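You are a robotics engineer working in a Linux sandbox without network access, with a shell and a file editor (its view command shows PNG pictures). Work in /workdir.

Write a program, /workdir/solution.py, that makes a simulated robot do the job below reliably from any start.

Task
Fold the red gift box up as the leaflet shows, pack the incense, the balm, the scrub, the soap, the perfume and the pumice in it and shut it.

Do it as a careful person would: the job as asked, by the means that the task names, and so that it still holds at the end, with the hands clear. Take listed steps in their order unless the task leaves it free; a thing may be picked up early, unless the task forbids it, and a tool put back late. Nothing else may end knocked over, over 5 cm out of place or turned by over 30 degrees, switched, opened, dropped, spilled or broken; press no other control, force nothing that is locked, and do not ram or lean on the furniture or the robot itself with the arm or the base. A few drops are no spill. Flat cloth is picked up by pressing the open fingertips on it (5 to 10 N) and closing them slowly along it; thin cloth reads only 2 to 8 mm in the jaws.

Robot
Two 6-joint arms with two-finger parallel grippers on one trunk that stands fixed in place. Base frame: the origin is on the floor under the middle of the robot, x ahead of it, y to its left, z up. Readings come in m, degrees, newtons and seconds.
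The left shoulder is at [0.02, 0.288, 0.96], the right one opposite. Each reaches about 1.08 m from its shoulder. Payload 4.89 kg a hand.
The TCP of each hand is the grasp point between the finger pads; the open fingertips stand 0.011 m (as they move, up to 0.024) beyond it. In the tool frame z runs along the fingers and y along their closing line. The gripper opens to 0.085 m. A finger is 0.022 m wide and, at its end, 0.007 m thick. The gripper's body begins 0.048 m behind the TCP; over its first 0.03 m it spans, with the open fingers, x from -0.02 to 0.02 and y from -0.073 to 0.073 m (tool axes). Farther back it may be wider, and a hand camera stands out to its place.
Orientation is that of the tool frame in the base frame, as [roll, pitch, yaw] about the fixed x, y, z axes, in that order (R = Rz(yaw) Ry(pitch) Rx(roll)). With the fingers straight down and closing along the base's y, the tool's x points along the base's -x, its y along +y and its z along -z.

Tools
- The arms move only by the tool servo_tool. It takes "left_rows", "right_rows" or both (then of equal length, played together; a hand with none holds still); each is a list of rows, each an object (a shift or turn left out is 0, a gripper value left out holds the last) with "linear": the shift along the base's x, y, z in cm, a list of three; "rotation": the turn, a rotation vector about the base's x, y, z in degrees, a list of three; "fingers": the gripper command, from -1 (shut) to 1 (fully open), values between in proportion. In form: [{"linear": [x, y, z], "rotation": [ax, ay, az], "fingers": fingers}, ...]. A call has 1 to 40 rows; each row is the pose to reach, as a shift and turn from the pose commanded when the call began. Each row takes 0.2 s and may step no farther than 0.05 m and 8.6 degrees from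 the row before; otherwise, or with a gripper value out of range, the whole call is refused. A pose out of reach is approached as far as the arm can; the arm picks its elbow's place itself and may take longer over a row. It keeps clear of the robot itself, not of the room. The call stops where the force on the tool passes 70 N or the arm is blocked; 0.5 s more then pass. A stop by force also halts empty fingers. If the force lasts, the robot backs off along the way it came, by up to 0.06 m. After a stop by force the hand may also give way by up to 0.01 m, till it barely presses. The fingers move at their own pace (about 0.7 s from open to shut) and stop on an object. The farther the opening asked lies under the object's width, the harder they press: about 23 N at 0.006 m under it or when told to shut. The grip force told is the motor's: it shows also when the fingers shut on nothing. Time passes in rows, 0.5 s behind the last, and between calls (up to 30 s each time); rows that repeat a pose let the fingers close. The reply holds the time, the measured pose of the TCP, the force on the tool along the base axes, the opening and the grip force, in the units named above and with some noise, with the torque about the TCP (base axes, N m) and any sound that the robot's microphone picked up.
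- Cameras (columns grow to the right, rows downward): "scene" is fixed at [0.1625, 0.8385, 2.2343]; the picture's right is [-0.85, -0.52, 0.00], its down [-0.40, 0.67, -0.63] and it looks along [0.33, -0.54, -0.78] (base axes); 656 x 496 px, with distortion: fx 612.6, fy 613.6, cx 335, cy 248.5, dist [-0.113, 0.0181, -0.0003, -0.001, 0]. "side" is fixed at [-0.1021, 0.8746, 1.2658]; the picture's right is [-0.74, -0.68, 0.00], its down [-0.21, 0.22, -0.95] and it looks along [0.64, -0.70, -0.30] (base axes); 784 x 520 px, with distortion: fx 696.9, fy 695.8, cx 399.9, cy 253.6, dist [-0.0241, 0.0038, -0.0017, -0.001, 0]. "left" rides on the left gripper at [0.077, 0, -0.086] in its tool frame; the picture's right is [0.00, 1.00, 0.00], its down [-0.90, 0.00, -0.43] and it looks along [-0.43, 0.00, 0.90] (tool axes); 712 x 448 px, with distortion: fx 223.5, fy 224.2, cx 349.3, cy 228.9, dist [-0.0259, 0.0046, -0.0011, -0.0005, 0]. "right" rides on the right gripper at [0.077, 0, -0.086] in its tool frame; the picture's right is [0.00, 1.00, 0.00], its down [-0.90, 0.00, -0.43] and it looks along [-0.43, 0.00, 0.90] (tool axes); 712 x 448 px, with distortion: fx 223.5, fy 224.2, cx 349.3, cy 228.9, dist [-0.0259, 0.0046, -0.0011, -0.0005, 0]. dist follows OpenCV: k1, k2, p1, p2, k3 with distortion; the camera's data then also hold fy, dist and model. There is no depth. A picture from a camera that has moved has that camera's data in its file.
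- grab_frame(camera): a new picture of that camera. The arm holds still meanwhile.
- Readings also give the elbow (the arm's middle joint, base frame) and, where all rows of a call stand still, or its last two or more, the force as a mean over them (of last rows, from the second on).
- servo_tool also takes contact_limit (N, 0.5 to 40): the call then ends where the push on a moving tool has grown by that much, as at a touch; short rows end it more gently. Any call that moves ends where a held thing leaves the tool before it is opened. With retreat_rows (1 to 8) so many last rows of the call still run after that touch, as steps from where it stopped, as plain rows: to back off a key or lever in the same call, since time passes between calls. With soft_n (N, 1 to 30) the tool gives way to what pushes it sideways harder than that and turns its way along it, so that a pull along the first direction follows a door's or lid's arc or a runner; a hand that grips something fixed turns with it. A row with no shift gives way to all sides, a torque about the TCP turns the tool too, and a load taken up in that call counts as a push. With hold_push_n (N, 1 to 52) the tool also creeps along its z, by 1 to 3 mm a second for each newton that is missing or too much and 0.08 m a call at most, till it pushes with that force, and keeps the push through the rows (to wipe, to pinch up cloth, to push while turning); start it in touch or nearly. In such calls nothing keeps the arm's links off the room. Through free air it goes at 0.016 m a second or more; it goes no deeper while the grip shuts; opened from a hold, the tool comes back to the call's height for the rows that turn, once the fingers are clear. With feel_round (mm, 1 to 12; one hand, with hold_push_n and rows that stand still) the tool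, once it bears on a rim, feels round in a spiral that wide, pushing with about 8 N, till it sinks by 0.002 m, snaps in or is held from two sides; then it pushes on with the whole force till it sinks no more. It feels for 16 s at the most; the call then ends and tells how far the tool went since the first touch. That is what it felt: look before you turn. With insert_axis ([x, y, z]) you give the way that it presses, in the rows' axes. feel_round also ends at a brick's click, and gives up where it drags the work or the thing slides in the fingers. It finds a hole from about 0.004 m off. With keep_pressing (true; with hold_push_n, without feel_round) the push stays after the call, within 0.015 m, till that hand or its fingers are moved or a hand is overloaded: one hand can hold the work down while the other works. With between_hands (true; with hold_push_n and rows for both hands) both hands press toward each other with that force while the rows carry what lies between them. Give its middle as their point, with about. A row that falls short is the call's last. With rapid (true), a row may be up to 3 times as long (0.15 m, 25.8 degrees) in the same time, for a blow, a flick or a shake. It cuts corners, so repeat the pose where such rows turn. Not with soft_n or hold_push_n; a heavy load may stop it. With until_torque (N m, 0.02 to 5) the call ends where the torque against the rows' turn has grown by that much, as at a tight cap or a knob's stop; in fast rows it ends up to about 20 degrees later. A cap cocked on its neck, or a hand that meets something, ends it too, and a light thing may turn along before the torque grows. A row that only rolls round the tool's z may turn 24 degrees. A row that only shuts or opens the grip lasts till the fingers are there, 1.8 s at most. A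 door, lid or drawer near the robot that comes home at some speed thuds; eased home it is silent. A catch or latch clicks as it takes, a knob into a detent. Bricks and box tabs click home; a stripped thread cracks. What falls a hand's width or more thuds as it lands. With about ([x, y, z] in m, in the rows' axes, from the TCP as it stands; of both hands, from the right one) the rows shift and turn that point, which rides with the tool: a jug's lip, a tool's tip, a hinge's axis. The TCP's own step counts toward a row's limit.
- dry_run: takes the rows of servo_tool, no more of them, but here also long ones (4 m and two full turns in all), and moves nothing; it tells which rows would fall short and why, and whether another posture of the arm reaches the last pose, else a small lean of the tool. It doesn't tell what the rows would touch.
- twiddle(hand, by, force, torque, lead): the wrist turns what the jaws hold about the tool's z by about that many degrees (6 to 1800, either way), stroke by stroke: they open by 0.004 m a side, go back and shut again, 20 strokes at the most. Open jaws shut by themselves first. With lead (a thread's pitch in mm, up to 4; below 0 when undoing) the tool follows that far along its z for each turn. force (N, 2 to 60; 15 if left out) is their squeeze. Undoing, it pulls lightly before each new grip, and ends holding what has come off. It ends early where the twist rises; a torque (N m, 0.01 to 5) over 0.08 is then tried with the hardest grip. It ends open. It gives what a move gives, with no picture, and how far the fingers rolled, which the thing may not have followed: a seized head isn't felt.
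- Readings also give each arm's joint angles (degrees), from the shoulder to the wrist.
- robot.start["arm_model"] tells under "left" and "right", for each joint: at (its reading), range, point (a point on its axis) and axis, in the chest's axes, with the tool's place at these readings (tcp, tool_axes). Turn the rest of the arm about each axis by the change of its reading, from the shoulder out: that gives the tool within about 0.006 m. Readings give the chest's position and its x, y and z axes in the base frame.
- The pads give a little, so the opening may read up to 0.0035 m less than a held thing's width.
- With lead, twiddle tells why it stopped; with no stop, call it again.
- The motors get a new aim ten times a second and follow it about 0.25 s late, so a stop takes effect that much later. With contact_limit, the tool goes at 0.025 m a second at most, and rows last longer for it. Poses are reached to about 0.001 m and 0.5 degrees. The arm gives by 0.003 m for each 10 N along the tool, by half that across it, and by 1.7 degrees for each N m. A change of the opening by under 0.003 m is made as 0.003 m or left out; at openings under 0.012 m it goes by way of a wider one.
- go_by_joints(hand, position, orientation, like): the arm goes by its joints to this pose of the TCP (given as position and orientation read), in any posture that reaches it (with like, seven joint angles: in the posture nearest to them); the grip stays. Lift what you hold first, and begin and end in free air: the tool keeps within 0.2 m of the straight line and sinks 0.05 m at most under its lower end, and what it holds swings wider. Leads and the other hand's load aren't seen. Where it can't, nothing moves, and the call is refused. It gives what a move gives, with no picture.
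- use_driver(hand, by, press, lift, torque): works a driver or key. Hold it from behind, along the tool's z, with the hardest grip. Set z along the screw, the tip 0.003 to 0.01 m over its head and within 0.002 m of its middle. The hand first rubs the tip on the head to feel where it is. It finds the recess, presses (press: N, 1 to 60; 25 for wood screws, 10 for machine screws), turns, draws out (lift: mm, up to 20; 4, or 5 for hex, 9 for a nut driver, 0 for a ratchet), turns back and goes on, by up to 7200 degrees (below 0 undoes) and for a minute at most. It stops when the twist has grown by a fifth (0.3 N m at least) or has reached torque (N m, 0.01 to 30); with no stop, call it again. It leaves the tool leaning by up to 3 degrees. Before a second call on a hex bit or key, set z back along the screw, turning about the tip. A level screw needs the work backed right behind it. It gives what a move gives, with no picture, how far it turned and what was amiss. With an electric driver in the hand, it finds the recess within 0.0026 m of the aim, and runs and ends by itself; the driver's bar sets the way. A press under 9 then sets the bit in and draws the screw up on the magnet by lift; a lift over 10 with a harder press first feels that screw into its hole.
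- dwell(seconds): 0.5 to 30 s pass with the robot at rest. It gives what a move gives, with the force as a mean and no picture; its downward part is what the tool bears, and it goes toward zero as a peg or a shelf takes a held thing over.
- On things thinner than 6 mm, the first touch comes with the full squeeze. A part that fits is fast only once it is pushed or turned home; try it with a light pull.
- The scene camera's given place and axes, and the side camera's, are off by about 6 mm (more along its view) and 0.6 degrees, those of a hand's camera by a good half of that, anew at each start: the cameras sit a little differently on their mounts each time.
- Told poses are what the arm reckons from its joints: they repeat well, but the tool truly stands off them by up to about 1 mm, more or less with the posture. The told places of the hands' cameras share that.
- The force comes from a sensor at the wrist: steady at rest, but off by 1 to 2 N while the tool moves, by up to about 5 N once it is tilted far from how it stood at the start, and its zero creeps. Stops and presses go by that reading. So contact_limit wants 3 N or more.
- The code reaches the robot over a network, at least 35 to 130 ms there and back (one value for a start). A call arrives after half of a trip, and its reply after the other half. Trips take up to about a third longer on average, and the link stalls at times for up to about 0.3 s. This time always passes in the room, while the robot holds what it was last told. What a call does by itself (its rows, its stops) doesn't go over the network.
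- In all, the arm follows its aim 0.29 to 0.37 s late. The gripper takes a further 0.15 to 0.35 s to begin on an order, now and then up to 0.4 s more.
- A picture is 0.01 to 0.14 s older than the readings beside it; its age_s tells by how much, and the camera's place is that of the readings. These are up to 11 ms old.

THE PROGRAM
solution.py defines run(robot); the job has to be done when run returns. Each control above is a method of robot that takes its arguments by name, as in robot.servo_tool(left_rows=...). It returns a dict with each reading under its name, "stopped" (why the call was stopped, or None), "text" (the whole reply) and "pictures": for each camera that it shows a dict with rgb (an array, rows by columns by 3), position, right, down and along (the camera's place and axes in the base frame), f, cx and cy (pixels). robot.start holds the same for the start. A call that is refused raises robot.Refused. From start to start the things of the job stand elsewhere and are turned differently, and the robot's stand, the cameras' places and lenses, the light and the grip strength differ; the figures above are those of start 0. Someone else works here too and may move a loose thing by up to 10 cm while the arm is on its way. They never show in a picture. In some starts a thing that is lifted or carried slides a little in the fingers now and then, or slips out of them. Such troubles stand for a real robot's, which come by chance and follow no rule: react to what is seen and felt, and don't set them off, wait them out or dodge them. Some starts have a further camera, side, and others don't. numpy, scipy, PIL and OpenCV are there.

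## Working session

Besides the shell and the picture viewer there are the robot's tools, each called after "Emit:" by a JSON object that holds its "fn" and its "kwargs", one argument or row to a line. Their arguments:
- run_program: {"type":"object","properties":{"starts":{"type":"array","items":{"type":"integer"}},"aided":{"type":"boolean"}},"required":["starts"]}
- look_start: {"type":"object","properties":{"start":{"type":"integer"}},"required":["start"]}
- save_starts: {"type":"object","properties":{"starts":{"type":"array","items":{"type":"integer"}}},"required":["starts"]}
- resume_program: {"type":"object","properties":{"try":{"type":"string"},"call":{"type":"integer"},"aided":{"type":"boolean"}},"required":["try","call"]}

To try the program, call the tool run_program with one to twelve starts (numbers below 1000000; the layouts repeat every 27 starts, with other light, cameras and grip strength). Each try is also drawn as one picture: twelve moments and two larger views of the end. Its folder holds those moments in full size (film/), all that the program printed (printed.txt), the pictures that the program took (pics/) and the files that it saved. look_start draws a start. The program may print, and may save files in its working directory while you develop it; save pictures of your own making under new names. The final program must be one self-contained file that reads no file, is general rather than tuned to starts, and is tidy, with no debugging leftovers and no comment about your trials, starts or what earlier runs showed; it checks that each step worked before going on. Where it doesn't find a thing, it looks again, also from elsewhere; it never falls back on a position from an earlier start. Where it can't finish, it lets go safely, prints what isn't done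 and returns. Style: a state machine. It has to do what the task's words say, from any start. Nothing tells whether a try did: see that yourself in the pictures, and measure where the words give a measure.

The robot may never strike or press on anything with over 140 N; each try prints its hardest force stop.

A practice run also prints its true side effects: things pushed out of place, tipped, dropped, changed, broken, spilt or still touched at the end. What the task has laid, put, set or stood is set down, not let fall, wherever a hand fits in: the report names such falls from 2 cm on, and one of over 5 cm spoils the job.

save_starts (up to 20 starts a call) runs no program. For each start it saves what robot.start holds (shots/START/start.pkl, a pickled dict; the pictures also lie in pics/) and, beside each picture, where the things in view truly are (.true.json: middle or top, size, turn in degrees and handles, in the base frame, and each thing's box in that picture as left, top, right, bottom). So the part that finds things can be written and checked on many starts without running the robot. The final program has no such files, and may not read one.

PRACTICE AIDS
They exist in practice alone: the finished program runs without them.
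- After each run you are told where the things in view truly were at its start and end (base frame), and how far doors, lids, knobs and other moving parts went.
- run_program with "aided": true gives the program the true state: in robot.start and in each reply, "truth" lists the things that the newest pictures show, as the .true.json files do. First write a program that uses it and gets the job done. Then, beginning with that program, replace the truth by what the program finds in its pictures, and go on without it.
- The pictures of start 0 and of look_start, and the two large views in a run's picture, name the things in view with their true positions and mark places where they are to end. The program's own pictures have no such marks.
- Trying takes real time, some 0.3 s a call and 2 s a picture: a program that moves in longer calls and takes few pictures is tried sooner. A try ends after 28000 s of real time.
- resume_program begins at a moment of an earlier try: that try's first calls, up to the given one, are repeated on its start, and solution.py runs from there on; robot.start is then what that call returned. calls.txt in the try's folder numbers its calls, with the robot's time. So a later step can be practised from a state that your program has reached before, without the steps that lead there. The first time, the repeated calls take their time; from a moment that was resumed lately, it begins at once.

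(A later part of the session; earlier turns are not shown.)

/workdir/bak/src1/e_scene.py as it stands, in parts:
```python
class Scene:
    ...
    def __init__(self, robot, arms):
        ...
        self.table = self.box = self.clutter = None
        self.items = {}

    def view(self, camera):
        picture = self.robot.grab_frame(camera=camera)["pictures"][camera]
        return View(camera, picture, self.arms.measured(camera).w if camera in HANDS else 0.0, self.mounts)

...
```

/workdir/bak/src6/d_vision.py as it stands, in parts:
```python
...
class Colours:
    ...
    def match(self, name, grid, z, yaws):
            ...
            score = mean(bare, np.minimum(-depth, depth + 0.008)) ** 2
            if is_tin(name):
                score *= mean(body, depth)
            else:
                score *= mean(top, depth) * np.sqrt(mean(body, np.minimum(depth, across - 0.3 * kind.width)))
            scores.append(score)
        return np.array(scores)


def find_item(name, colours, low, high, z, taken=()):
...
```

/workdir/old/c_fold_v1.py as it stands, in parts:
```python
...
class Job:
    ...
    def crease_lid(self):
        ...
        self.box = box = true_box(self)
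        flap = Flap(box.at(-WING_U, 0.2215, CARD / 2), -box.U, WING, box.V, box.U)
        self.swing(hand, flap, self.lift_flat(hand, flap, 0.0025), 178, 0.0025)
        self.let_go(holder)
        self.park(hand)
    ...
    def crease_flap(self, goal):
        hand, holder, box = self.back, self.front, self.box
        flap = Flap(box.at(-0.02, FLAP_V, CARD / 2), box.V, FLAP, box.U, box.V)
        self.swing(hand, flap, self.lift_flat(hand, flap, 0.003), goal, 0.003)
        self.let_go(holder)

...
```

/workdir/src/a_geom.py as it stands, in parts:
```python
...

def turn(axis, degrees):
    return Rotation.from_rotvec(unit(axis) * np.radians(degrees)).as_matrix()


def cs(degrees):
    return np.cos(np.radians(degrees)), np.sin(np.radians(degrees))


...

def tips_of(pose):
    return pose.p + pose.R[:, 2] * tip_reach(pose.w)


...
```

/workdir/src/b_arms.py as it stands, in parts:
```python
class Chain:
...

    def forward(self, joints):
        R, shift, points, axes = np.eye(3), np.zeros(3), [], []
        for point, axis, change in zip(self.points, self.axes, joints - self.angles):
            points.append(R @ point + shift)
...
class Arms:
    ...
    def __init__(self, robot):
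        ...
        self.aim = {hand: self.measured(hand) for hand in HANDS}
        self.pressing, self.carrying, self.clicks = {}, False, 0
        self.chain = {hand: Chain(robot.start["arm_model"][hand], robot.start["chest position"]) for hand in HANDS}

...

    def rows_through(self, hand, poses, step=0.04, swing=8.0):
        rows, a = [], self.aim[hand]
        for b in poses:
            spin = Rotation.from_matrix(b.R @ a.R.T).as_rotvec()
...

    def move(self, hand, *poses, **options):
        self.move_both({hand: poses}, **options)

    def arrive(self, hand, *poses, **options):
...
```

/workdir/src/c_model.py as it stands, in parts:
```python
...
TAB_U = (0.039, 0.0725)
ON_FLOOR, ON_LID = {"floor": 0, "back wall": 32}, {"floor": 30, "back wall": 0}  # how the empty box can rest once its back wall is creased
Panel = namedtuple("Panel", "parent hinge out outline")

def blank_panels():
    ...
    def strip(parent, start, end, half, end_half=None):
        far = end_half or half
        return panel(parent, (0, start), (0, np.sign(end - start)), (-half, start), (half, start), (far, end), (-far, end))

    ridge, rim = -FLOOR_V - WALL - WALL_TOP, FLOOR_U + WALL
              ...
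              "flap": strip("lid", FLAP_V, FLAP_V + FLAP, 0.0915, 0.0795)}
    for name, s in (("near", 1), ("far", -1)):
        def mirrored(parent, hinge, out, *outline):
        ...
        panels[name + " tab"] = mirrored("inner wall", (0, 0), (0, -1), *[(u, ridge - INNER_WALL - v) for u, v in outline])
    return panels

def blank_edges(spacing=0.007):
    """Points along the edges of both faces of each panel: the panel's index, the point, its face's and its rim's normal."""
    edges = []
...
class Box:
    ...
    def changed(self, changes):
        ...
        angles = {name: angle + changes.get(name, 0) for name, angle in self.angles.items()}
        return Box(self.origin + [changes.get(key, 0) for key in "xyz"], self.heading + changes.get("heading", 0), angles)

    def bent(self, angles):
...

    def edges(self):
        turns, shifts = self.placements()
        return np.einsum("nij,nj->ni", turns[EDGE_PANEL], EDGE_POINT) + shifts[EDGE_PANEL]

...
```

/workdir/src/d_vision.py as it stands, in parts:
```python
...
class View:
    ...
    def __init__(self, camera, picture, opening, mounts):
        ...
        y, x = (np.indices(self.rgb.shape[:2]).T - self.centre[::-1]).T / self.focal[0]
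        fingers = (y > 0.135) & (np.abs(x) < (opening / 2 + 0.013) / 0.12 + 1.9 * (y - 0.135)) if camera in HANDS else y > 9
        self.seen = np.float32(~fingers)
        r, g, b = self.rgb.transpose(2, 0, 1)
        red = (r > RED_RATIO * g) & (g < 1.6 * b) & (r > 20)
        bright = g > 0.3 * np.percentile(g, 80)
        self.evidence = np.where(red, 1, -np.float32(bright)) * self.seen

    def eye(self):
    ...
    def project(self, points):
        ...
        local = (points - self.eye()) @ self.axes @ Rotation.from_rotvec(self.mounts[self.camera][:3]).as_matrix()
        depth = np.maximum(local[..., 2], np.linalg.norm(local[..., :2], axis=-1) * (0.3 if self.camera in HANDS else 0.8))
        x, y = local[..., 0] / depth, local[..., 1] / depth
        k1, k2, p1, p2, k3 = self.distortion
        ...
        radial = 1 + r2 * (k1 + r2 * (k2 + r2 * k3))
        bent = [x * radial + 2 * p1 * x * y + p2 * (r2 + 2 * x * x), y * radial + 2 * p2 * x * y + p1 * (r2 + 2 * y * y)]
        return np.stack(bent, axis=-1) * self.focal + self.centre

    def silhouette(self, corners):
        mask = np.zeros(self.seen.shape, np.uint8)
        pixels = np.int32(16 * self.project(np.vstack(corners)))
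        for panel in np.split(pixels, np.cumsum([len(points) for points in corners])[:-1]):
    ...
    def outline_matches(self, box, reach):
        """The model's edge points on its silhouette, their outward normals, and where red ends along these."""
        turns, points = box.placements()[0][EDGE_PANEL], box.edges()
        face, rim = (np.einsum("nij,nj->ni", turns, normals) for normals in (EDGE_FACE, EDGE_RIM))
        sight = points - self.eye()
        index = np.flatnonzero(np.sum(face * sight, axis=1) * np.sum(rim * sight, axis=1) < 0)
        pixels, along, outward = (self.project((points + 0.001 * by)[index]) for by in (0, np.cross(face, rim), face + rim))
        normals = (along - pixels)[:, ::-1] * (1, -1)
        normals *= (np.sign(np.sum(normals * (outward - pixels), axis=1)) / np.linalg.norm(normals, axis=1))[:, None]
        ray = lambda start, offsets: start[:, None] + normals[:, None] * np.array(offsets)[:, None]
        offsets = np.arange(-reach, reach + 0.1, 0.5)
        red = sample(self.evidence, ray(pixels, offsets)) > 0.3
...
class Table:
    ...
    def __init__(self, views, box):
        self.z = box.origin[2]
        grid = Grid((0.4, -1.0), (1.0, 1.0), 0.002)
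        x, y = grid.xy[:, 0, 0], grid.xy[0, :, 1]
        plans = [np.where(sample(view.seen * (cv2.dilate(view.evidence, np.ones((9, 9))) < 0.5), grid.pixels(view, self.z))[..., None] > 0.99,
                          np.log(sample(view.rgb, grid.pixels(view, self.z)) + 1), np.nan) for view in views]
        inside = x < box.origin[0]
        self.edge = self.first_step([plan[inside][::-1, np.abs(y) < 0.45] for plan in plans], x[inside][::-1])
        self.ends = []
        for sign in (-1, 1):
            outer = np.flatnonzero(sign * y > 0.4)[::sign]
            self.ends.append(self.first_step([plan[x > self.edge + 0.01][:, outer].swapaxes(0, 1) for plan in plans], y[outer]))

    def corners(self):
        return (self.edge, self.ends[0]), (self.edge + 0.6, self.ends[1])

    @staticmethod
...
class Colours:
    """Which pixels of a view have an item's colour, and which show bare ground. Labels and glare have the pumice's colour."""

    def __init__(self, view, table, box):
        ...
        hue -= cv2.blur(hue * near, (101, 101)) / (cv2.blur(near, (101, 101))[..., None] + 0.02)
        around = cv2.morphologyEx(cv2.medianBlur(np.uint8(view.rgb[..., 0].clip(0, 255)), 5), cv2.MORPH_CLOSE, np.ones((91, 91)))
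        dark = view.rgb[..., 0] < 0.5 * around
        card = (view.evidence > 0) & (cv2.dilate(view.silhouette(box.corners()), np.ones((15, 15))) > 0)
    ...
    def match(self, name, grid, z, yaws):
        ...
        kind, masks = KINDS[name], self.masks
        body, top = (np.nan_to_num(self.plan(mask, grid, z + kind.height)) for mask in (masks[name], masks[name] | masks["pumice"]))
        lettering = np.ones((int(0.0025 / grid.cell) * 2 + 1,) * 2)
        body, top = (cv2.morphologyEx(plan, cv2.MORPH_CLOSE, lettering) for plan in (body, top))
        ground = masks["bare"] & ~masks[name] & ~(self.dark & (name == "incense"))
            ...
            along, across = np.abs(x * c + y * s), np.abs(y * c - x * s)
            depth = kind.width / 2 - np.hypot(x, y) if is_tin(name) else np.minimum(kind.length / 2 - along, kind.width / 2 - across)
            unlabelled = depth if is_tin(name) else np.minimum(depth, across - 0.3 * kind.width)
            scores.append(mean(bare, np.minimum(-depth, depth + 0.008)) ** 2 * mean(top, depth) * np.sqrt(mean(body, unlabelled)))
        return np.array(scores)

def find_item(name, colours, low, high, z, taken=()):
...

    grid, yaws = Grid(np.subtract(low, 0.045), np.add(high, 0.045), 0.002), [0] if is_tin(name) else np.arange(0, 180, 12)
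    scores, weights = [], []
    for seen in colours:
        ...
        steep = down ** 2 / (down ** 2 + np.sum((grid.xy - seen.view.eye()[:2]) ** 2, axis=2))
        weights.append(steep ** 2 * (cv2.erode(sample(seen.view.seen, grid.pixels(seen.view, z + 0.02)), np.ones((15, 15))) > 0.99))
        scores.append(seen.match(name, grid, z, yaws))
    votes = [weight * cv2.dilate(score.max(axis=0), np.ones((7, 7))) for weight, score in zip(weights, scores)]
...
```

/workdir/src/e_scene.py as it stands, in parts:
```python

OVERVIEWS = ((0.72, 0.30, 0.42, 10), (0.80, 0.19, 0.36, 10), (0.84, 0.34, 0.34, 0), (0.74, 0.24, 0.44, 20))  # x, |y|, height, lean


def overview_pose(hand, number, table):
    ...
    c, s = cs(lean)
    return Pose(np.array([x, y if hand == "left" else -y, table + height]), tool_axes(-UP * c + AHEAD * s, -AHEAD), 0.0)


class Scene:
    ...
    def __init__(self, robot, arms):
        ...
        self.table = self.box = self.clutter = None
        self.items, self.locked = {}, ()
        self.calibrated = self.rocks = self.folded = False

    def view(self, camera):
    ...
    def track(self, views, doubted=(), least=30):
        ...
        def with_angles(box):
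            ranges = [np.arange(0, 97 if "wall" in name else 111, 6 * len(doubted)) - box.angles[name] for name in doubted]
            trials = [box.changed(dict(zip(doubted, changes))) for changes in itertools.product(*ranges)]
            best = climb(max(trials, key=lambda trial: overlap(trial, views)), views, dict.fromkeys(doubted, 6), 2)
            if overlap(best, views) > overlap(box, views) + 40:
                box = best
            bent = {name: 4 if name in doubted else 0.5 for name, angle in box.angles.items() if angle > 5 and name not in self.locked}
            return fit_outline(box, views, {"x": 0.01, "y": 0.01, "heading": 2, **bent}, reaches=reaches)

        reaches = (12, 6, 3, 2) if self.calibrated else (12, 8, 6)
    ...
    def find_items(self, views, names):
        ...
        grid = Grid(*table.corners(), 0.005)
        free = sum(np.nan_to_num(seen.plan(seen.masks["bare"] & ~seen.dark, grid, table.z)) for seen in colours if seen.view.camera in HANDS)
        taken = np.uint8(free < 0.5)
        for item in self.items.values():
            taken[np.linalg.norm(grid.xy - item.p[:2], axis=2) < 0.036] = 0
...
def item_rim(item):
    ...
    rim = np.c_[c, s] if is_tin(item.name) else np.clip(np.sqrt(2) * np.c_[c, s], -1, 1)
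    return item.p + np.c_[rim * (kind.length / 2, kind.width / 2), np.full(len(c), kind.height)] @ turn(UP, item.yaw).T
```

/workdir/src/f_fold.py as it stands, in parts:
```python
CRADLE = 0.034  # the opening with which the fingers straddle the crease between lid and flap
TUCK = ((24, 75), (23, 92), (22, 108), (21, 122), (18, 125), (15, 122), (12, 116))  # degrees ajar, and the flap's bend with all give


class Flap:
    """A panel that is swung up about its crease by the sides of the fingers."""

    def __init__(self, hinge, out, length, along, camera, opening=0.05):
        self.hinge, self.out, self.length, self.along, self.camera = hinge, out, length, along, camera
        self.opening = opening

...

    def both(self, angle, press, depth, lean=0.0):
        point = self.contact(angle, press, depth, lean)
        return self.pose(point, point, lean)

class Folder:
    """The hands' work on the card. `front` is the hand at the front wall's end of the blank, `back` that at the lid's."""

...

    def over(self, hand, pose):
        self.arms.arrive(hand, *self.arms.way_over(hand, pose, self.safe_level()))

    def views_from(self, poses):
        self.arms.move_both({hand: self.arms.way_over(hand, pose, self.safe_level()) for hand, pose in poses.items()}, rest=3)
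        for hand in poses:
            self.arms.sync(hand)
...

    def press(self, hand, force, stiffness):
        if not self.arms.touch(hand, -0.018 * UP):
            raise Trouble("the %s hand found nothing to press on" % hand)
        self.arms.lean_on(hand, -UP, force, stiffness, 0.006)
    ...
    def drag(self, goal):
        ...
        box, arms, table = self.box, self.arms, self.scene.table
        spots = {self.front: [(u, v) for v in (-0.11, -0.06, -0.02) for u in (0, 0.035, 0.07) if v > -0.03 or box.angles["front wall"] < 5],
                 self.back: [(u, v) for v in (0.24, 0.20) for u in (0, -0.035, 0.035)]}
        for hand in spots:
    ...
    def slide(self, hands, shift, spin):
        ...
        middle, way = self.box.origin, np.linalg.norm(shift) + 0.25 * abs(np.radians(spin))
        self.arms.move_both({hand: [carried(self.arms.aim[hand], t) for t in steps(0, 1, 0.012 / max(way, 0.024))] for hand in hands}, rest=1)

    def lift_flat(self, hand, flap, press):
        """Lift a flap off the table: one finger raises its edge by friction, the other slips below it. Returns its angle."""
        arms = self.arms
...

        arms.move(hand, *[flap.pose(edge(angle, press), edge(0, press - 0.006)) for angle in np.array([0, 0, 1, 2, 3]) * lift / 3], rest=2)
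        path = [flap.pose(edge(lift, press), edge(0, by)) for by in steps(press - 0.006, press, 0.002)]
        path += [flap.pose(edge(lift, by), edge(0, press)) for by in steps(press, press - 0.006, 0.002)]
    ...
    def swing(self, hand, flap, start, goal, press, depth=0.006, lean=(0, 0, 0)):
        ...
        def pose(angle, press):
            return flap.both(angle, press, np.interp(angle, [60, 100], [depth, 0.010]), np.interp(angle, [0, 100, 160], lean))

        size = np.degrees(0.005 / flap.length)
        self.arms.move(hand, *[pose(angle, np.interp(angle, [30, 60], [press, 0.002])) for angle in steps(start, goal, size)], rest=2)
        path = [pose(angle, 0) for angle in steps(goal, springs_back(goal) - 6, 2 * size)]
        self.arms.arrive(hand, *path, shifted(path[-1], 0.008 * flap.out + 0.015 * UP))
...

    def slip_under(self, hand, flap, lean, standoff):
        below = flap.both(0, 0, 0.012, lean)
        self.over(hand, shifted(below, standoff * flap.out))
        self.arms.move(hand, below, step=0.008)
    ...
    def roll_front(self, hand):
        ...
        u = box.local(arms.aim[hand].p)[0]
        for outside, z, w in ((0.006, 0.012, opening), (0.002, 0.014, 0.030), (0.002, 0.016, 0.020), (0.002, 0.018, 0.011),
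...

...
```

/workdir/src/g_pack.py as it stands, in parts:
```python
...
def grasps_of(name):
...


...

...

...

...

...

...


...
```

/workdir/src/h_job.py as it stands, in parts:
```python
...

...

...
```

```bash
cd /workdir && cat > /tmp/tidy.py <<'E'
import sys; sys.path.insert(0,'/workdir')
from sub import sub
def banner(f,title):
    p='/workdir/src/'+f; s=open(p).read().lstrip('\n')
    open(p,'w').write('\n\n# '+('--- '+title+' ').ljust(118,'-')+'\n\n'+('\n' if s.startswith(('class','def')) else '')+s)

# a
p='/workdir/src/a_geom.py'; s=open(p).read()
open(p,'w').write('''"""Fold the red gift box as its leaflet shows, pack the six things into it and shut it.

The hands' cameras find the blank, the table's edge and the things. The blank is slid to the table's front edge and
folded crease by crease: one hand pins it while the other swings a panel past the angle that it springs back from.
A model of the blank, fitted to the red outline in the pictures, tells after each step how the panels stand.
`Job`, at the end, is the state machine. Lengths are in metres, angles in degrees and forces in newtons.
"""
'''+s)
sub('a_geom.py','''def cs(degrees):
''','''def cs(degrees):
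    """Cosine and sine."""
''')
sub('a_geom.py','''def turn(axis, degrees):
''','''def turn(axis, degrees):
    """The matrix of a turn about an axis."""
''')
sub('a_geom.py','''def tips_of(pose):
''','''def tips_of(pose):
    """The middle between the two fingertips' ends."""
''')
# b
sub('b_arms.py','''    def forward(self, joints):
''','''    def forward(self, joints):
        """The tool's place and axes, and each joint's point and axis."""
''')
sub('b_arms.py','''    def rows_through(self, hand, poses, step=0.04, swing=8.0):
''','''    def rows_through(self, hand, poses, step=0.04, swing=8.0):
        """A path through poses, cut into rows that shift and turn by no more than `step` and `swing`."""
''')
sub('b_arms.py','''        self.pressing, self.carrying, self.clicks = {}, False, 0
''','''        self.pressing = {}  # the poses of hands that hold the card down
        self.carrying, self.clicks = False, 0
''')
sub('b_arms.py','''    def move(self, hand, *poses, **options):
''','''    def move(self, hand, *poses, **options):
        """Move one hand through poses."""
''')
# c
sub('c_model.py','''ON_FLOOR, ON_LID = {"floor": 0, "back wall": 32}, {"floor": 30, "back wall": 0}  # how the empty box can rest once its back wall is creased
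''','''# The two ways in which the empty box can rest once its back wall is creased.
ON_FLOOR, ON_LID = {"floor": 0, "back wall": 32}, {"floor": 30, "back wall": 0}
''')
sub('c_model.py','''        return panel(parent, (0, start), (0, np.sign(end - start)), (-half, start), (half, start), (far, end), (-far, end))
''','''        outline = (-half, start), (half, start), (far, end), (-far, end)
        return panel(parent, (0, start), (0, np.sign(end - start)), *outline)
''')
s=open('/workdir/src/c_model.py').read()
a=s.index('    for name, s in (("near", 1), ("far", -1)):'); b=s.index('    return panels')
s=s[:a]+'''    side = (FLOOR_U, -EAR_V), (rim, -EAR_V), (rim, EAR_V), (FLOOR_U, EAR_V)
    wing = ((WING_U, 0.1365), (0.111, 0.1445), (0.125, 0.159), (WING_U + WING, 0.182), (WING_U + WING, 0.2613),
            (WING_U, 0.2765))
    tab = [(u, ridge - INNER_WALL - v) for u, v in zip(TAB_U + TAB_U[::-1], (0, 0, 0.003, 0.003))]
    for name, su in (("near", 1), ("far", -1)):
        def mirrored(parent, *points):
            return panel(parent, *(np.multiply(point, (su, 1)) for point in points))

        panels[name + " side"] = mirrored("floor", (FLOOR_U, 0), (1, 0), *side)
        for end, sv, tip in (("front", -1, 0.1369), ("back", 1, 0.1349)):
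            ear = np.multiply([(0.104, EAR_V), (0.1485, EAR_V), (0.1485, tip - 0.016), (0.1385, tip), (0.104, tip)],
                              (1, sv))
            panels["%s %s ear" % (name, end)] = mirrored(name + " side", (0, sv * EAR_V), (0, sv), *ear)
        panels[name + " wing"] = mirrored("lid", (WING_U, 0), (1, 0), *wing)
        panels[name + " tab"] = mirrored("inner wall", (0, 0), (0, -1), *tab)
'''+s[b:]
open('/workdir/src/c_model.py','w').write(s)
sub('c_model.py','''"""Points along the edges of both faces of each panel: the panel's index, the point, its face's and its rim's normal."""''',
'''"""Points along the edges of each panel's two faces: the panel's index, the point, the face's and rim's normal."""''')
sub('c_model.py','''        return Box(self.origin + [changes.get(key, 0) for key in "xyz"], self.heading + changes.get("heading", 0), angles)
''','''        origin = self.origin + [changes.get(key, 0) for key in "xyz"]
        return Box(origin, self.heading + changes.get("heading", 0), angles)
''')
sub('c_model.py','''    def edges(self):
''','''    def edges(self):
        """Points along all edges of the card."""
''')
# d
sub('d_vision.py','''        fingers = (y > 0.135) & (np.abs(x) < (opening / 2 + 0.013) / 0.12 + 1.9 * (y - 0.135)) if camera in HANDS else y > 9
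        self.seen = np.float32(~fingers)
''','''        fingers = (y > 0.135) & (np.abs(x) < (opening / 2 + 0.013) / 0.12 + 1.9 * (y - 0.135))
        self.seen = np.float32(~(fingers & (camera in HANDS)))
''')
sub('d_vision.py','''        self.evidence = np.where(red, 1, -np.float32(bright)) * self.seen
''','''        self.evidence = np.where(red, 1, -np.float32(bright)) * self.seen  # 1: red card, -1: plainly not, 0: unknown
''')
sub('d_vision.py','''        depth = np.maximum(local[..., 2], np.linalg.norm(local[..., :2], axis=-1) * (0.3 if self.camera in HANDS else 0.8))
''','''        aside = np.linalg.norm(local[..., :2], axis=-1)
        depth = np.maximum(local[..., 2], aside * (0.3 if self.camera in HANDS else 0.8))
''')
sub('d_vision.py','''        bent = [x * radial + 2 * p1 * x * y + p2 * (r2 + 2 * x * x), y * radial + 2 * p2 * x * y + p1 * (r2 + 2 * y * y)]
''','''        bent = [x * radial + 2 * p1 * x * y + p2 * (r2 + 2 * x * x),
                y * radial + 2 * p2 * x * y + p1 * (r2 + 2 * y * y)]
''')
sub('d_vision.py','''    def silhouette(self, corners):
''','''    def silhouette(self, corners):
        """The pixels that convex bodies cover, each given by its corners."""
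''')
sub('d_vision.py','''        turns, points = box.placements()[0][EDGE_PANEL], box.edges()
''','''        def ray(start, offsets):
            return start[:, None] + normals[:, None] * np.array(offsets)[:, None]

        turns, points = box.placements()[0][EDGE_PANEL], box.edges()
''')
sub('d_vision.py','''        ray = lambda start, offsets: start[:, None] + normals[:, None] * np.array(offsets)[:, None]
''','')
sub('d_vision.py','''        pixels, along, outward = (self.project((points + 0.001 * by)[index]) for by in (0, np.cross(face, rim), face + rim))
''','''        pixels, along, outward = (self.project((points + 0.001 * by)[index])
                                  for by in (0, np.cross(face, rim), face + rim))
''')
sub('d_vision.py','''        grid = Grid((0.4, -1.0), (1.0, 1.0), 0.002)
        x, y = grid.xy[:, 0, 0], grid.xy[0, :, 1]
        plans = [np.where(sample(view.seen * (cv2.dilate(view.evidence, np.ones((9, 9))) < 0.5), grid.pixels(view, self.z))[..., None] > 0.99,
                          np.log(sample(view.rgb, grid.pixels(view, self.z)) + 1), np.nan) for view in views]
''','''        grid = Grid((0.4, -1.0), (1.0, 1.0), 0.002)
        x, y = grid.xy[:, 0, 0], grid.xy[0, :, 1]
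        plans = []
        for view in views:
            pixels = grid.pixels(view, self.z)
            clear = sample(view.seen * (cv2.dilate(view.evidence, np.ones((9, 9))) < 0.5), pixels) > 0.99
            plans.append(np.where(clear[..., None], np.log(sample(view.rgb, pixels) + 1), np.nan))
''')
sub('d_vision.py','''            self.ends.append(self.first_step([plan[x > self.edge + 0.01][:, outer].swapaxes(0, 1) for plan in plans], y[outer]))
''','''            sideways = [plan[x > self.edge + 0.01][:, outer].swapaxes(0, 1) for plan in plans]
            self.ends.append(self.first_step(sideways, y[outer]))
''')
sub('d_vision.py','''    def corners(self):
        return (self.edge''','''    def corners(self):
        """Two opposite corners of the part that things are sought on."""
        return (self.edge''')
sub('d_vision.py','''"""Which pixels of a view have an item's colour, and which show bare ground. Labels and glare have the pumice's colour."""''',
'''"""Which pixels of a view have an item's colour, and which show bare ground. Labels and glare count as pumice."""''')
sub('d_vision.py','''        around = cv2.morphologyEx(cv2.medianBlur(np.uint8(view.rgb[..., 0].clip(0, 255)), 5), cv2.MORPH_CLOSE, np.ones((91, 91)))
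''','''        brightness = cv2.medianBlur(np.uint8(view.rgb[..., 0].clip(0, 255)), 5)
        around = cv2.morphologyEx(brightness, cv2.MORPH_CLOSE, np.ones((91, 91)))
''')
sub('d_vision.py','''        body, top = (np.nan_to_num(self.plan(mask, grid, z + kind.height)) for mask in (masks[name], masks[name] | masks["pumice"]))
''','''        body, top = (np.nan_to_num(self.plan(mask, grid, z + kind.height))
                     for mask in (masks[name], masks[name] | masks["pumice"]))
''')
sub('d_vision.py','''            depth = kind.width / 2 - np.hypot(x, y) if is_tin(name) else np.minimum(kind.length / 2 - along, kind.width / 2 - across)
            unlabelled = depth if is_tin(name) else np.minimum(depth, across - 0.3 * kind.width)
            scores.append(mean(bare, np.minimum(-depth, depth + 0.008)) ** 2 * mean(top, depth) * np.sqrt(mean(body, unlabelled)))
''','''            if is_tin(name):
                depth = unlabelled = kind.width / 2 - np.hypot(x, y)
            else:
                depth = np.minimum(kind.length / 2 - along, kind.width / 2 - across)
                unlabelled = np.minimum(depth, across - 0.3 * kind.width)
            around = mean(bare, np.minimum(-depth, depth + 0.008))
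            scores.append(around ** 2 * mean(top, depth) * np.sqrt(mean(body, unlabelled)))
''')
sub('d_vision.py','''    grid, yaws = Grid(np.subtract(low, 0.045), np.add(high, 0.045), 0.002), [0] if is_tin(name) else np.arange(0, 180, 12)
''','''    grid = Grid(np.subtract(low, 0.045), np.add(high, 0.045), 0.002)
    yaws = [0] if is_tin(name) else np.arange(0, 180, 12)
''')
sub('d_vision.py','''        weights.append(steep ** 2 * (cv2.erode(sample(seen.view.seen, grid.pixels(seen.view, z + 0.02)), np.ones((15, 15))) > 0.99))
''','''        in_view = cv2.erode(sample(seen.view.seen, grid.pixels(seen.view, z + 0.02)), np.ones((15, 15))) > 0.99
        weights.append(steep ** 2 * in_view)
''')
# e
sub('e_scene.py','''OVERVIEWS = ((0.72, 0.30, 0.42, 10), (0.80, 0.19, 0.36, 10), (0.84, 0.34, 0.34, 0), (0.74, 0.24, 0.44, 20))  # x, |y|, height, lean
''','''# x, |y|, height over the table and lean of a hand that looks over the table
OVERVIEWS = (0.72, 0.30, 0.42, 10), (0.80, 0.19, 0.36, 10), (0.84, 0.34, 0.34, 0), (0.74, 0.24, 0.44, 20)
''')
sub('e_scene.py','''    return Pose(np.array([x, y if hand == "left" else -y, table + height]), tool_axes(-UP * c + AHEAD * s, -AHEAD), 0.0)
''','''    place = np.array([x, y if hand == "left" else -y, table + height])
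    return Pose(place, tool_axes(-UP * c + AHEAD * s, -AHEAD), 0.0)
''')
sub('e_scene.py','''        self.items, self.locked = {}, ()
        self.calibrated = self.rocks = self.folded = False
''','''        self.items = {}
        self.locked = ()  # the panels that the tabs hold fast
        self.rocks = False  # whether the box may rest on its lid
        self.calibrated = self.folded = False
''')
sub('e_scene.py','''            ranges = [np.arange(0, 97 if "wall" in name else 111, 6 * len(doubted)) - box.angles[name] for name in doubted]
''','''            ranges = [np.arange(0, 97 if "wall" in name else 111, 6 * len(doubted)) - box.angles[name]
                      for name in doubted]
''')
sub('e_scene.py','''            bent = {name: 4 if name in doubted else 0.5 for name, angle in box.angles.items() if angle > 5 and name not in self.locked}
''','''            bent = {name: 4 if name in doubted else 0.5
                    for name, angle in box.angles.items() if angle > 5 and name not in self.locked}
''')
sub('e_scene.py','''        free = sum(np.nan_to_num(seen.plan(seen.masks["bare"] & ~seen.dark, grid, table.z)) for seen in colours if seen.view.camera in HANDS)
''','''        free = sum(np.nan_to_num(seen.plan(seen.masks["bare"] & ~seen.dark, grid, table.z))
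                   for seen in colours if seen.view.camera in HANDS)
''')
sub('e_scene.py','''    return item.p + np.c_[rim * (kind.length / 2, kind.width / 2), np.full(len(c), kind.height)] @ turn(UP, item.yaw).T
''','''    rim = np.c_[rim * (kind.length / 2, kind.width / 2), np.full(len(c), kind.height)]
    return item.p + rim @ turn(UP, item.yaw).T
''')
# f
sub('f_fold.py','''TUCK = ((24, 75), (23, 92), (22, 108), (21, 122), (18, 125), (15, 122), (12, 116))  # degrees ajar, and the flap's bend with all give
''','''# How far the lid is ajar and its flap bent as it is tucked in; the bends allow for the give of card and arm.
TUCK = (24, 75), (23, 92), (22, 108), (21, 122), (18, 125), (15, 122), (12, 116)
''')
sub('f_fold.py','''    """A panel that is swung up about its crease by the sides of the fingers."""
''','''    """A panel that is swung up about its crease by the sides of the fingers.

    It lies flat from `hinge` toward `out`; the fingers open `along` the crease, with the hand's camera toward `camera`.
    A fingertip pushes `press` into the panel's underside, `depth` in from its edge."""
''')
sub('f_fold.py','''    def both(self, angle, press, depth, lean=0.0):
''','''    def both(self, angle, press, depth, lean=0.0):
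        """The pose with both fingers at the same contact."""
''')
sub('f_fold.py','''"""The hands' work on the card. `front` is the hand at the front wall's end of the blank, `back` that at the lid's."""''',
'''"""The hands' work on the card. `front` is the hand at the front wall's end, `back` the one at the lid's."""''')
sub('f_fold.py','''    def over(self, hand, pose):
''','''    def over(self, hand, pose):
        """Take a hand to a pose, by way of a level above the box."""
''')
sub('f_fold.py','''        self.arms.move_both({hand: self.arms.way_over(hand, pose, self.safe_level()) for hand, pose in poses.items()}, rest=3)
''','''        """Take hands to poses, and a picture from each."""
        paths = {hand: self.arms.way_over(hand, pose, self.safe_level()) for hand, pose in poses.items()}
        self.arms.move_both(paths, rest=3)
''')
sub('f_fold.py','''    def press(self, hand, force, stiffness):
''','''    def press(self, hand, force, stiffness):
        """Feel down to what lies just below the fingers, and keep pressing on it."""
''')
sub('f_fold.py','''        spots = {self.front: [(u, v) for v in (-0.11, -0.06, -0.02) for u in (0, 0.035, 0.07) if v > -0.03 or box.angles["front wall"] < 5],
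''','''        flat = (-0.11, -0.06, -0.02) if box.angles["front wall"] < 5 else (-0.02,)
        spots = {self.front: [(u, v) for v in flat for u in (0, 0.035, 0.07)],
''')
sub('f_fold.py','''        self.arms.move_both({hand: [carried(self.arms.aim[hand], t) for t in steps(0, 1, 0.012 / max(way, 0.024))] for hand in hands}, rest=1)
''','''        shares = steps(0, 1, 0.012 / max(way, 0.024))
        self.arms.move_both({hand: [carried(self.arms.aim[hand], t) for t in shares] for hand in hands}, rest=1)
''')
sub('f_fold.py','''"""Lift a flap off the table: one finger raises its edge by friction, the other slips below it. Returns its angle."""''',
'''"""Lift a flap off the table: one finger raises its edge by friction, the other slips below. Gives the angle."""''')
sub('f_fold.py','''        arms.move(hand, *[flap.pose(edge(angle, press), edge(0, press - 0.006)) for angle in np.array([0, 0, 1, 2, 3]) * lift / 3], rest=2)
''','''        angles = np.array([0, 0, 1, 2, 3]) * lift / 3
        arms.move(hand, *[flap.pose(edge(angle, press), edge(0, press - 0.006)) for angle in angles], rest=2)
''')
sub('f_fold.py','''            return flap.both(angle, press, np.interp(angle, [60, 100], [depth, 0.010]), np.interp(angle, [0, 100, 160], lean))
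''','''            inward = np.interp(angle, [60, 100], [depth, 0.010])
            return flap.both(angle, press, inward, np.interp(angle, [0, 100, 160], lean))
''')
sub('f_fold.py','''        self.arms.move(hand, *[pose(angle, np.interp(angle, [30, 60], [press, 0.002])) for angle in steps(start, goal, size)], rest=2)
''','''        path = [pose(angle, np.interp(angle, [30, 60], [press, 0.002])) for angle in steps(start, goal, size)]
        self.arms.move(hand, *path, rest=2)
''')
sub('f_fold.py','''    def slip_under(self, hand, flap, lean, standoff):
''','''    def slip_under(self, hand, flap, lean, standoff):
        """Bring leaning fingertips below an edge that sticks out beyond the table."""
''')
sub('f_fold.py','''        for outside, z, w in ((0.006, 0.012, opening), (0.002, 0.014, 0.030), (0.002, 0.016, 0.020), (0.002, 0.018, 0.011),
                              (-0.0034, 0.019, 0.0), (-0.0034, 0.014, 0.0)):
''','''        for outside, z, w in ((0.006, 0.012, opening), (0.002, 0.014, 0.030), (0.002, 0.016, 0.020),
                              (0.002, 0.018, 0.011), (-0.0034, 0.019, 0.0), (-0.0034, 0.014, 0.0)):
''')
sub('f_fold.py','''"""Swing the back wall up and the lid over, while the other hand holds the box by its rim. The first stays on the lid."""''',
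'''"""Swing the back wall up and the lid over, and stay on it. The other hand holds the box by its rim."""''')
sub('f_fold.py','''        return tips_at(crease + on_flap + (outer * drop + back * along) / 2, tool_axes(back * drop - outer * along, box.U), CRADLE)
''','''        middle = crease + on_flap + (outer * drop + back * along) / 2
        return tips_at(middle, tool_axes(back * drop - outer * along, box.U), CRADLE)
''')
sub('f_fold.py','''"""One hand backs the box, while the other bends the flap in, takes the lid down with it and presses it flush."""''',
'''"""One hand backs the box; the other bends the flap in, takes the lid down with it and presses it flush."""''')
# g
sub('g_pack.py','''SLOTS = {"incense"''','''# Where each item is meant to lie on the floor panel, and by how much it may be moved from there.
SLOTS = {"incense"''')
sub('g_pack.py','''WIDE, NARROW = ''','''SLOT_SHIFTS = [0] + [sign * shift for shift in (0.003, 0.007, 0.015, 0.03, 0.055, 0.08, 0.105) for sign in (1, -1)]
WIDE, NARROW = ''')
sub('g_pack.py','''        return None


SLOT_SHIFTS = [0] + [sign * shift for shift in (0.003, 0.007, 0.015, 0.03, 0.055, 0.08, 0.105) for sign in (1, -1)]


def is_inside''','''        return None


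def is_inside''')
sub('g_pack.py','''    kind = KINDS[name]
    for quarter, skew, lean in itertools.product(range(4), range(-30, 46, 15) if is_tin(name) else (0, -12, 12), range(-30, 41, 10)):
        width = kind.length if quarter % 2 else kind.width
        yield Grasp(None, 90 * quarter + skew, lean, width, -10 <= lean <= 20 and width == kind.width and (is_tin(name) or not skew))
''','''    kind, skews = KINDS[name], range(-30, 46, 15) if is_tin(name) else (0, -12, 12)
    for quarter, skew, lean in itertools.product(range(4), skews, range(-30, 41, 10)):
        width = kind.length if quarter % 2 else kind.width
        upright = -10 <= lean <= 20 and width == kind.width and (is_tin(name) or not skew)
        yield Grasp(None, 90 * quarter + skew, lean, width, upright)
''')
sub('g_pack.py','''        paths = {hand: arms.way_over(hand, pose, level + 0.25) for hand, pose in poses.items() if np.linalg.norm(pose.p - arms.aim[hand].p) > 0.01}
''','''        paths = {hand: arms.way_over(hand, pose, level + 0.25)
                 for hand, pose in poses.items() if np.linalg.norm(pose.p - arms.aim[hand].p) > 0.01}
''')
sub('g_pack.py','''                options += [(cost + 6 * ((hand == "left") != (item.p[1] > 0)), grasp._replace(hand=hand), room) for hand in HANDS]
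''','''                options += [(cost + 6 * (hand != nearer), grasp._replace(hand=hand), room) for hand in HANDS]
''')
sub('g_pack.py','''        points, options = self.scene.obstacles(item.name, box), []
''','''        points, options = self.scene.obstacles(item.name, box), []
        nearer = "left" if item.p[1] > 0 else "right"
''')
sub('g_pack.py','''            arms.arrive(grasp.hand, *arms.way_over(grasp.hand, pose, self.level_between(arms.aim[grasp.hand].p, pose.p) + 0.03))
''','''            level = self.level_between(arms.aim[grasp.hand].p, pose.p) + 0.03
            arms.arrive(grasp.hand, *arms.way_over(grasp.hand, pose, level))
''')
sub('g_pack.py','''    def take(self, name, grasp, room):
''','''    def take(self, name, grasp, room):
        """Feel down round an item, shut the fingers on it and lift it."""
''')
sub('g_pack.py','''        arms.arrive(hand, shifted(arms.aim[hand], -0.03 * pose.R[:, 2]), shifted(arms.aim[hand], -0.09 * pose.R[:, 2]), step=0.015)
''','''        arms.arrive(hand, *[shifted(arms.aim[hand], -back * pose.R[:, 2]) for back in (0.03, 0.09)], step=0.015)
''')
sub('g_pack.py','''        spots = Grid((table.edge + 0.06, table.ends[0] + 0.07), (table.edge + 0.4, table.ends[1] - 0.07), 0.015).xy.reshape(-1, 2)
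''','''        grid = Grid((table.edge + 0.06, table.ends[0] + 0.07), (table.edge + 0.4, table.ends[1] - 0.07), 0.015)
        spots = grid.xy.reshape(-1, 2)
''')
sub('g_pack.py','''"""Where the item goes in the box: its own slot, or the nearest that leaves room for it and the hand. None if none does."""''',
'''"""Where the item goes in the box: its slot, or the nearest place with room for it and the hand; else None."""''')
sub('g_pack.py','''            item = Item(name, box.at(SLOTS[name][0] + du, SLOTS[name][1] + dv, CARD), box.heading + 90 * quarter - grasp.spin, 1.0)
            if is_inside(box, item, 0.0):
                gap = min(clearance(grasp_pose(item, grasp, NARROW), points) + 0.002, tree.query(item_rim(item)[:, :2])[0].min())
                if gap > 0.002 and tree.query(item.p[:2])[0] > KINDS[name].width / 2 + 0.002:
                    options.append((np.hypot(du, dv) + 0.05 * (quarter % 2 != is_tin(name)) + 3 * max(0.005 - gap, 0), item))
''','''            place = box.at(SLOTS[name][0] + du, SLOTS[name][1] + dv, CARD)
            item = Item(name, place, box.heading + 90 * quarter - grasp.spin, 1.0)
            if is_inside(box, item, 0.0):
                gap = min(clearance(grasp_pose(item, grasp, NARROW), points) + 0.002,
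                          tree.query(item_rim(item)[:, :2])[0].min())
                if gap > 0.002 and tree.query(item.p[:2])[0] > KINDS[name].width / 2 + 0.002:
                    cost = np.hypot(du, dv) + 0.05 * (quarter % 2 != is_tin(name)) + 3 * max(0.005 - gap, 0)
                    options.append((cost, item))
''')
# h
sub('h_job.py','''FOLDED = {**dict.fromkeys((name for name in PANELS if name.split()[-1] not in ("tab", "lid")), 90), **ON_FLOOR, "flap": 50}
''','''# How the panels stand when the box is ready to be packed.
FOLDED = {**{name: 90 for name in PANELS if not name.endswith(("tab", "lid"))}, **ON_FLOOR, "flap": 50}
''')
sub('h_job.py','''        self.troubles = (Trouble, robot.Refused)
        self.failures, self.visits = Counter(), Counter()
        self.resume, self.packed, self.fresh = "calibrate", [], False
''','''        self.troubles = (Trouble, robot.Refused, ValueError, cv2.error)  # the last two: nothing to fit in a picture
        self.failures, self.visits, self.packed = Counter(), Counter(), []
        self.resume = "calibrate"  # the state that follows a survey
        self.fresh = False  # whether the hands have stayed above the box since the last look
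''')
sub('h_job.py','''        self.failures[state, len(self.packed)] += 1
        if not any(self.tries_to_withdraw() for _ in range(TRIES)) or self.failures[state, len(self.packed)] >= TRIES:
            names = list(STATES)
            pending = names[names.index(self.resume if state in names[:3] else state):]
            print("Not done: %s. Packed: %s." % ("; ".join(STATES[name] for name in pending), ", ".join(self.packed) or "nothing"))
''','''        self.failures[state, len(self.packed)] += 1
        if not any(self.tries_to_withdraw() for _ in range(TRIES)) or self.failures[state, len(self.packed)] >= TRIES:
            names = list(STATES)
            pending = [STATES[name] for name in names[names.index(self.resume if state in names[:3] else state):]]
            print("Not done: %s. Packed: %s." % ("; ".join(pending), ", ".join(self.packed) or "nothing"))
''')
sub('h_job.py','''            arms.move_both({hand: [shifted(arms.aim[hand], way * unit(apart))] for hand, way in zip(HANDS, (0.06, -0.06))})
''','''            ways = {"left": 0.06 * unit(apart), "right": -0.06 * unit(apart)}
            arms.move_both({hand: [shifted(arms.aim[hand], way)] for hand, way in ways.items()})
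''')
sub('h_job.py','''    def overview(self, number):
''','''    def overview(self, number):
        """A picture from each hand, high over the table."""
''')
sub('h_job.py','''        self.arms.move_both({hand: self.arms.way_over(hand, pose, pose.p[2] - 0.1) for hand, pose in poses.items()}, rest=3)
''','''        paths = {hand: self.arms.way_over(hand, pose, pose.p[2] - 0.1) for hand, pose in poses.items()}
        self.arms.move_both(paths, rest=3)
''')
sub('h_job.py','''    def locate(self, doubted=()):
''','''    def locate(self, doubted=()):
        """Find the box again from above, and the angles of the panels named."""
''')
sub('h_job.py','''    def along_edge(self, inset, angles):
''','''    def along_edge(self, inset, angles):
        """A box that lies along the table's front edge, with the middle of its floor `inset` from it."""
''')
sub('h_job.py','''        misses = [np.abs(self.box.at(0, v) - goal.at(0, v))[:2] for v in (-FLOOR_V, FLOOR_V if folded else FLAP_V)]
''','''        misses = [np.abs(self.box.at(0, v) - goal.at(0, v))[:2] for v in (-FLOOR_V, FLOOR_V if folded else FLAP_V)]
''')
sub('h_job.py','''            moved = Box(box.origin + t * (goal.origin - box.origin), box.heading + t * (goal.heading - box.heading), box.angles)
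            gaps.append(min(-cv2.pointPolygonTest(cv2.convexHull(np.float32(panel[:, :2])), tuple(item.p[:2]), True) for panel in moved.corners()))
''','''            heading = box.heading + t * (goal.heading - box.heading)
            moved = Box(box.origin + t * (goal.origin - box.origin), heading, box.angles)
            hulls = [cv2.convexHull(np.float32(panel[:, :2])) for panel in moved.corners()]
            gaps.append(min(-cv2.pointPolygonTest(hull, tuple(item.p[:2]), True) for hull in hulls))
''')
sub('h_job.py','''        scene.box, agreeing = fit_outline(self.box, views, {"x": 0.01, "y": 0.01, "heading": 2}, HANDS, bleed_spread=0.5)
''','''        spreads = {"x": 0.01, "y": 0.01, "heading": 2}
        scene.box, agreeing = fit_outline(self.box, views, spreads, HANDS, bleed_spread=0.5)
''')
sub('h_job.py','''        folder.fold_flat(folder.front, Flap(box.at(-FLOOR_U, -0.035, CARD / 2), -box.U, WALL, -box.V, box.U), box.angles["far side"], 150, 0.0025)
''','''        flap = Flap(box.at(-FLOOR_U, -0.035, CARD / 2), -box.U, WALL, -box.V, box.U)
        folder.fold_flat(folder.front, flap, box.angles["far side"], 150, 0.0025)
''')
sub('h_job.py','''        folder.fold_overhang(folder.front, Flap(box.at(FLOOR_U, -0.03, CARD / 2), box.U, WALL, -box.V, box.U, 0.0), 157)
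''','''        flap = Flap(box.at(FLOOR_U, -0.03, CARD / 2), box.U, WALL, -box.V, box.U, 0.0)
        folder.fold_overhang(folder.front, flap, 157)
''')
sub('h_job.py','''        folder.fold_flat(folder.front, Flap(box.at(FLOOR_U, -0.03, CARD / 2), box.U, WALL, -box.V, box.U, 0.0), 70, 90, 0.002)
''','''        near_side = Flap(box.at(FLOOR_U, -0.03, CARD / 2), box.U, WALL, -box.V, box.U, 0.0)
        folder.fold_flat(folder.front, near_side, 70, 90, 0.002)
''')
sub('h_job.py','''    def lock(self):
''','''    def lock(self):
        """With both sides pushed upright, the front wall is rolled over their ears and its tabs are pressed home."""
''')
sub('h_job.py','''        self.scene.locked = ("front wall", "wall top", "inner wall", "far side", "near side", "far front ear", "near front ear")
''','''        self.scene.locked = ("front wall", "wall top", "inner wall", "far side", "near side",
                             "far front ear", "near front ear")
''')
sub('h_job.py','''        folder.fold_overhang(folder.back, Flap(box.at(u, FLOOR_V, CARD / 2), box.V, end - FLOOR_V, box.U, box.V, 0.0), 96, 20, 0.03)
''','''        flap = Flap(box.at(u, FLOOR_V, CARD / 2), box.V, end - FLOOR_V, box.U, box.V, 0.0)
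        folder.fold_overhang(folder.back, flap, 96, lean=20, standoff=0.03)
''')
sub('h_job.py','''        folder.fold_flat(folder.back, Flap(box.at(-WING_U, 0.2215, CARD / 2), -box.U, WING, box.V, box.U), box.angles["far wing"], 178, 0.0025)
''','''        flap = Flap(box.at(-WING_U, 0.2215, CARD / 2), -box.U, WING, box.V, box.U)
        folder.fold_flat(folder.back, flap, box.angles["far wing"], 178, 0.0025)
''')
sub('h_job.py','''        folder.fold_overhang(folder.back, Flap(box.at(WING_U, 0.2215, CARD / 2), box.U, WING, box.V, box.U, 0.0), 178)
''','''        flap = Flap(box.at(WING_U, 0.2215, CARD / 2), box.U, WING, box.V, box.U, 0.0)
        folder.fold_overhang(folder.back, flap, 178)
''')
sub('h_job.py','''        folder.fold_flat(folder.back, Flap(box.at(-0.02, FLAP_V, CARD / 2), box.V, FLAP, box.U, box.V), box.angles["flap"], 100, 0.003)
''','''        flap = Flap(box.at(-0.02, FLAP_V, CARD / 2), box.V, FLAP, box.U, box.V)
        folder.fold_flat(folder.back, flap, box.angles["flap"], 100, 0.003)
''')
sub('h_job.py','''    def survey(self):
''','''    def survey(self):
        """Find the box, the table's edges and the loose items; each further try looks from other places."""
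''')
sub('h_job.py','''    def fold_ears(self, end, hand, holder, sv):
''','''    def fold_ears(self, end, hand, holder, sv):
        """Fold in the two ears at one end of the sides; `sv` is the sign of that end's v."""
''')
sub('h_job.py','''    def inspect(self):
''','''    def inspect(self):
        """Nothing may be left on the table when the lid is shut."""
''')
for f,t in (('b_arms.py','Arms'),('c_model.py','The box'),('d_vision.py','Pictures'),('e_scene.py','The scene'),('f_fold.py','Folding'),('g_pack.py','Packing'),('h_job.py','The job')): banner(f,t)
E
cp solution.py /tmp/before.py; python3 /tmp/tidy.py && ./mk.sh && awk 'length>120 {print FILENAME":"NR": "$0}' solution.py; python3 - <<'E'
import importlib.util,numpy as np
def load(p):
    s=importlib.util.spec_from_file_location('m',p); m=importlib.util.module_from_spec(s); s.loader.exec_module(m); return m
a,b=load('/tmp/before.py'),load('/workdir/solution.py')
assert list(a.PANELS)==list(b.PANELS)
for k in a.PANELS:
    for x,y in zip(a.PANELS[k],b.PANELS[k]): assert np.array_equal(x,y),k
assert a.FOLDED==b.FOLDED and a.OVERVIEWS==b.OVERVIEWS and a.TUCK==b.TUCK
for n in a.KINDS: assert list(a.grasps_of(n))==list(b.grasps_of(n))
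print('same')
E
```

```text
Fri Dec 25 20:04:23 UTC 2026
same
```

```bash
cd /workdir && cp -r src bak/src10 && sed -n 1,12p solution.py && grep -n -B3 -A3 '^# ---' solution.py | head -60
```

```text
"""Fold the red gift box as its leaflet shows, pack the six things into it and shut it.

The hands' cameras find the blank, the table's edge and the things. The blank is slid to the table's front edge and
folded crease by crease: one hand pins it while the other swings a panel past the angle that it springs back from.
A model of the blank, fitted to the red outline in the pictures, tells after each step how the panels stand.
`Job`, at the end, is the state machine. Lengths are in metres, angles in degrees and forces in newtons.
"""
import itertools
import re
from collections import Counter, namedtuple

import cv2
80-    return np.linspace(a, b, int(np.ceil(abs(b - a) / size - 1e-9)) + 1)[1:]
81-
82-
83:# --- Arms -------------------------------------------------------------------------------------------------------------
84-
85-
86-class Chain:
--
267-        return stop is not None
268-
269-
270:# --- The box ----------------------------------------------------------------------------------------------------------
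271-
272-# The blank, in metres. u runs from the floor panel's middle toward the robot, v toward the lid.
273-CARD = 0.003
--
387-                for panel, R, shift in zip(PANELS.values(), *self.placements())]
388-
389-
390:# --- Pictures ---------------------------------------------------------------------------------------------------------
391-
392-RED_RATIO = 1.8  # red over green, between the card's and the table's
393-BLEED = 0.3  # pixels by which blur makes the card look larger
--
688-    return Item(name, np.r_[grid.xy[i, j], z], yaws[k], total[cell])
689-
690-
691:# --- The scene --------------------------------------------------------------------------------------------------------
692-
693-# x, |y|, height over the table and lean of a hand that looks over the table
694-OVERVIEWS = (0.72, 0.30, 0.42, 10), (0.80, 0.19, 0.36, 10), (0.84, 0.34, 0.34, 0), (0.74, 0.24, 0.44, 20)
--
804-    return item.p + rim @ turn(UP, item.yaw).T
805-
806-
807:# --- Folding ----------------------------------------------------------------------------------------------------------
808-
809-CRADLE = 0.034  # the opening with which the fingers straddle the crease between lid and flap
810-# How far the lid is ajar and its flap bent as it is tucked in; the bends allow for the give of card and arm.
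--
1181-    return 0.57 * (angle - 9)
1182-
1183-
1184:# --- Packing ----------------------------------------------------------------------------------------------------------
1185-
1186-Grasp = namedtuple("Grasp", "hand spin lean width upright")  # spin: from the item's length to the camera's side
1187-# Where each item is meant to lie on the floor panel, and by how much it may be moved from there.
--
1387-    return (np.abs(box.local(item_rim(item))[:, :2]) < np.add((0.087, 0.062), slack)).all()
1388-
1389-
1390:# --- The job ----------------------------------------------------------------------------------------------------------
1391-
1392-TABLE_HEIGHT = 0.75  # a usual one, for the first look
1393-TRIES = 4
```

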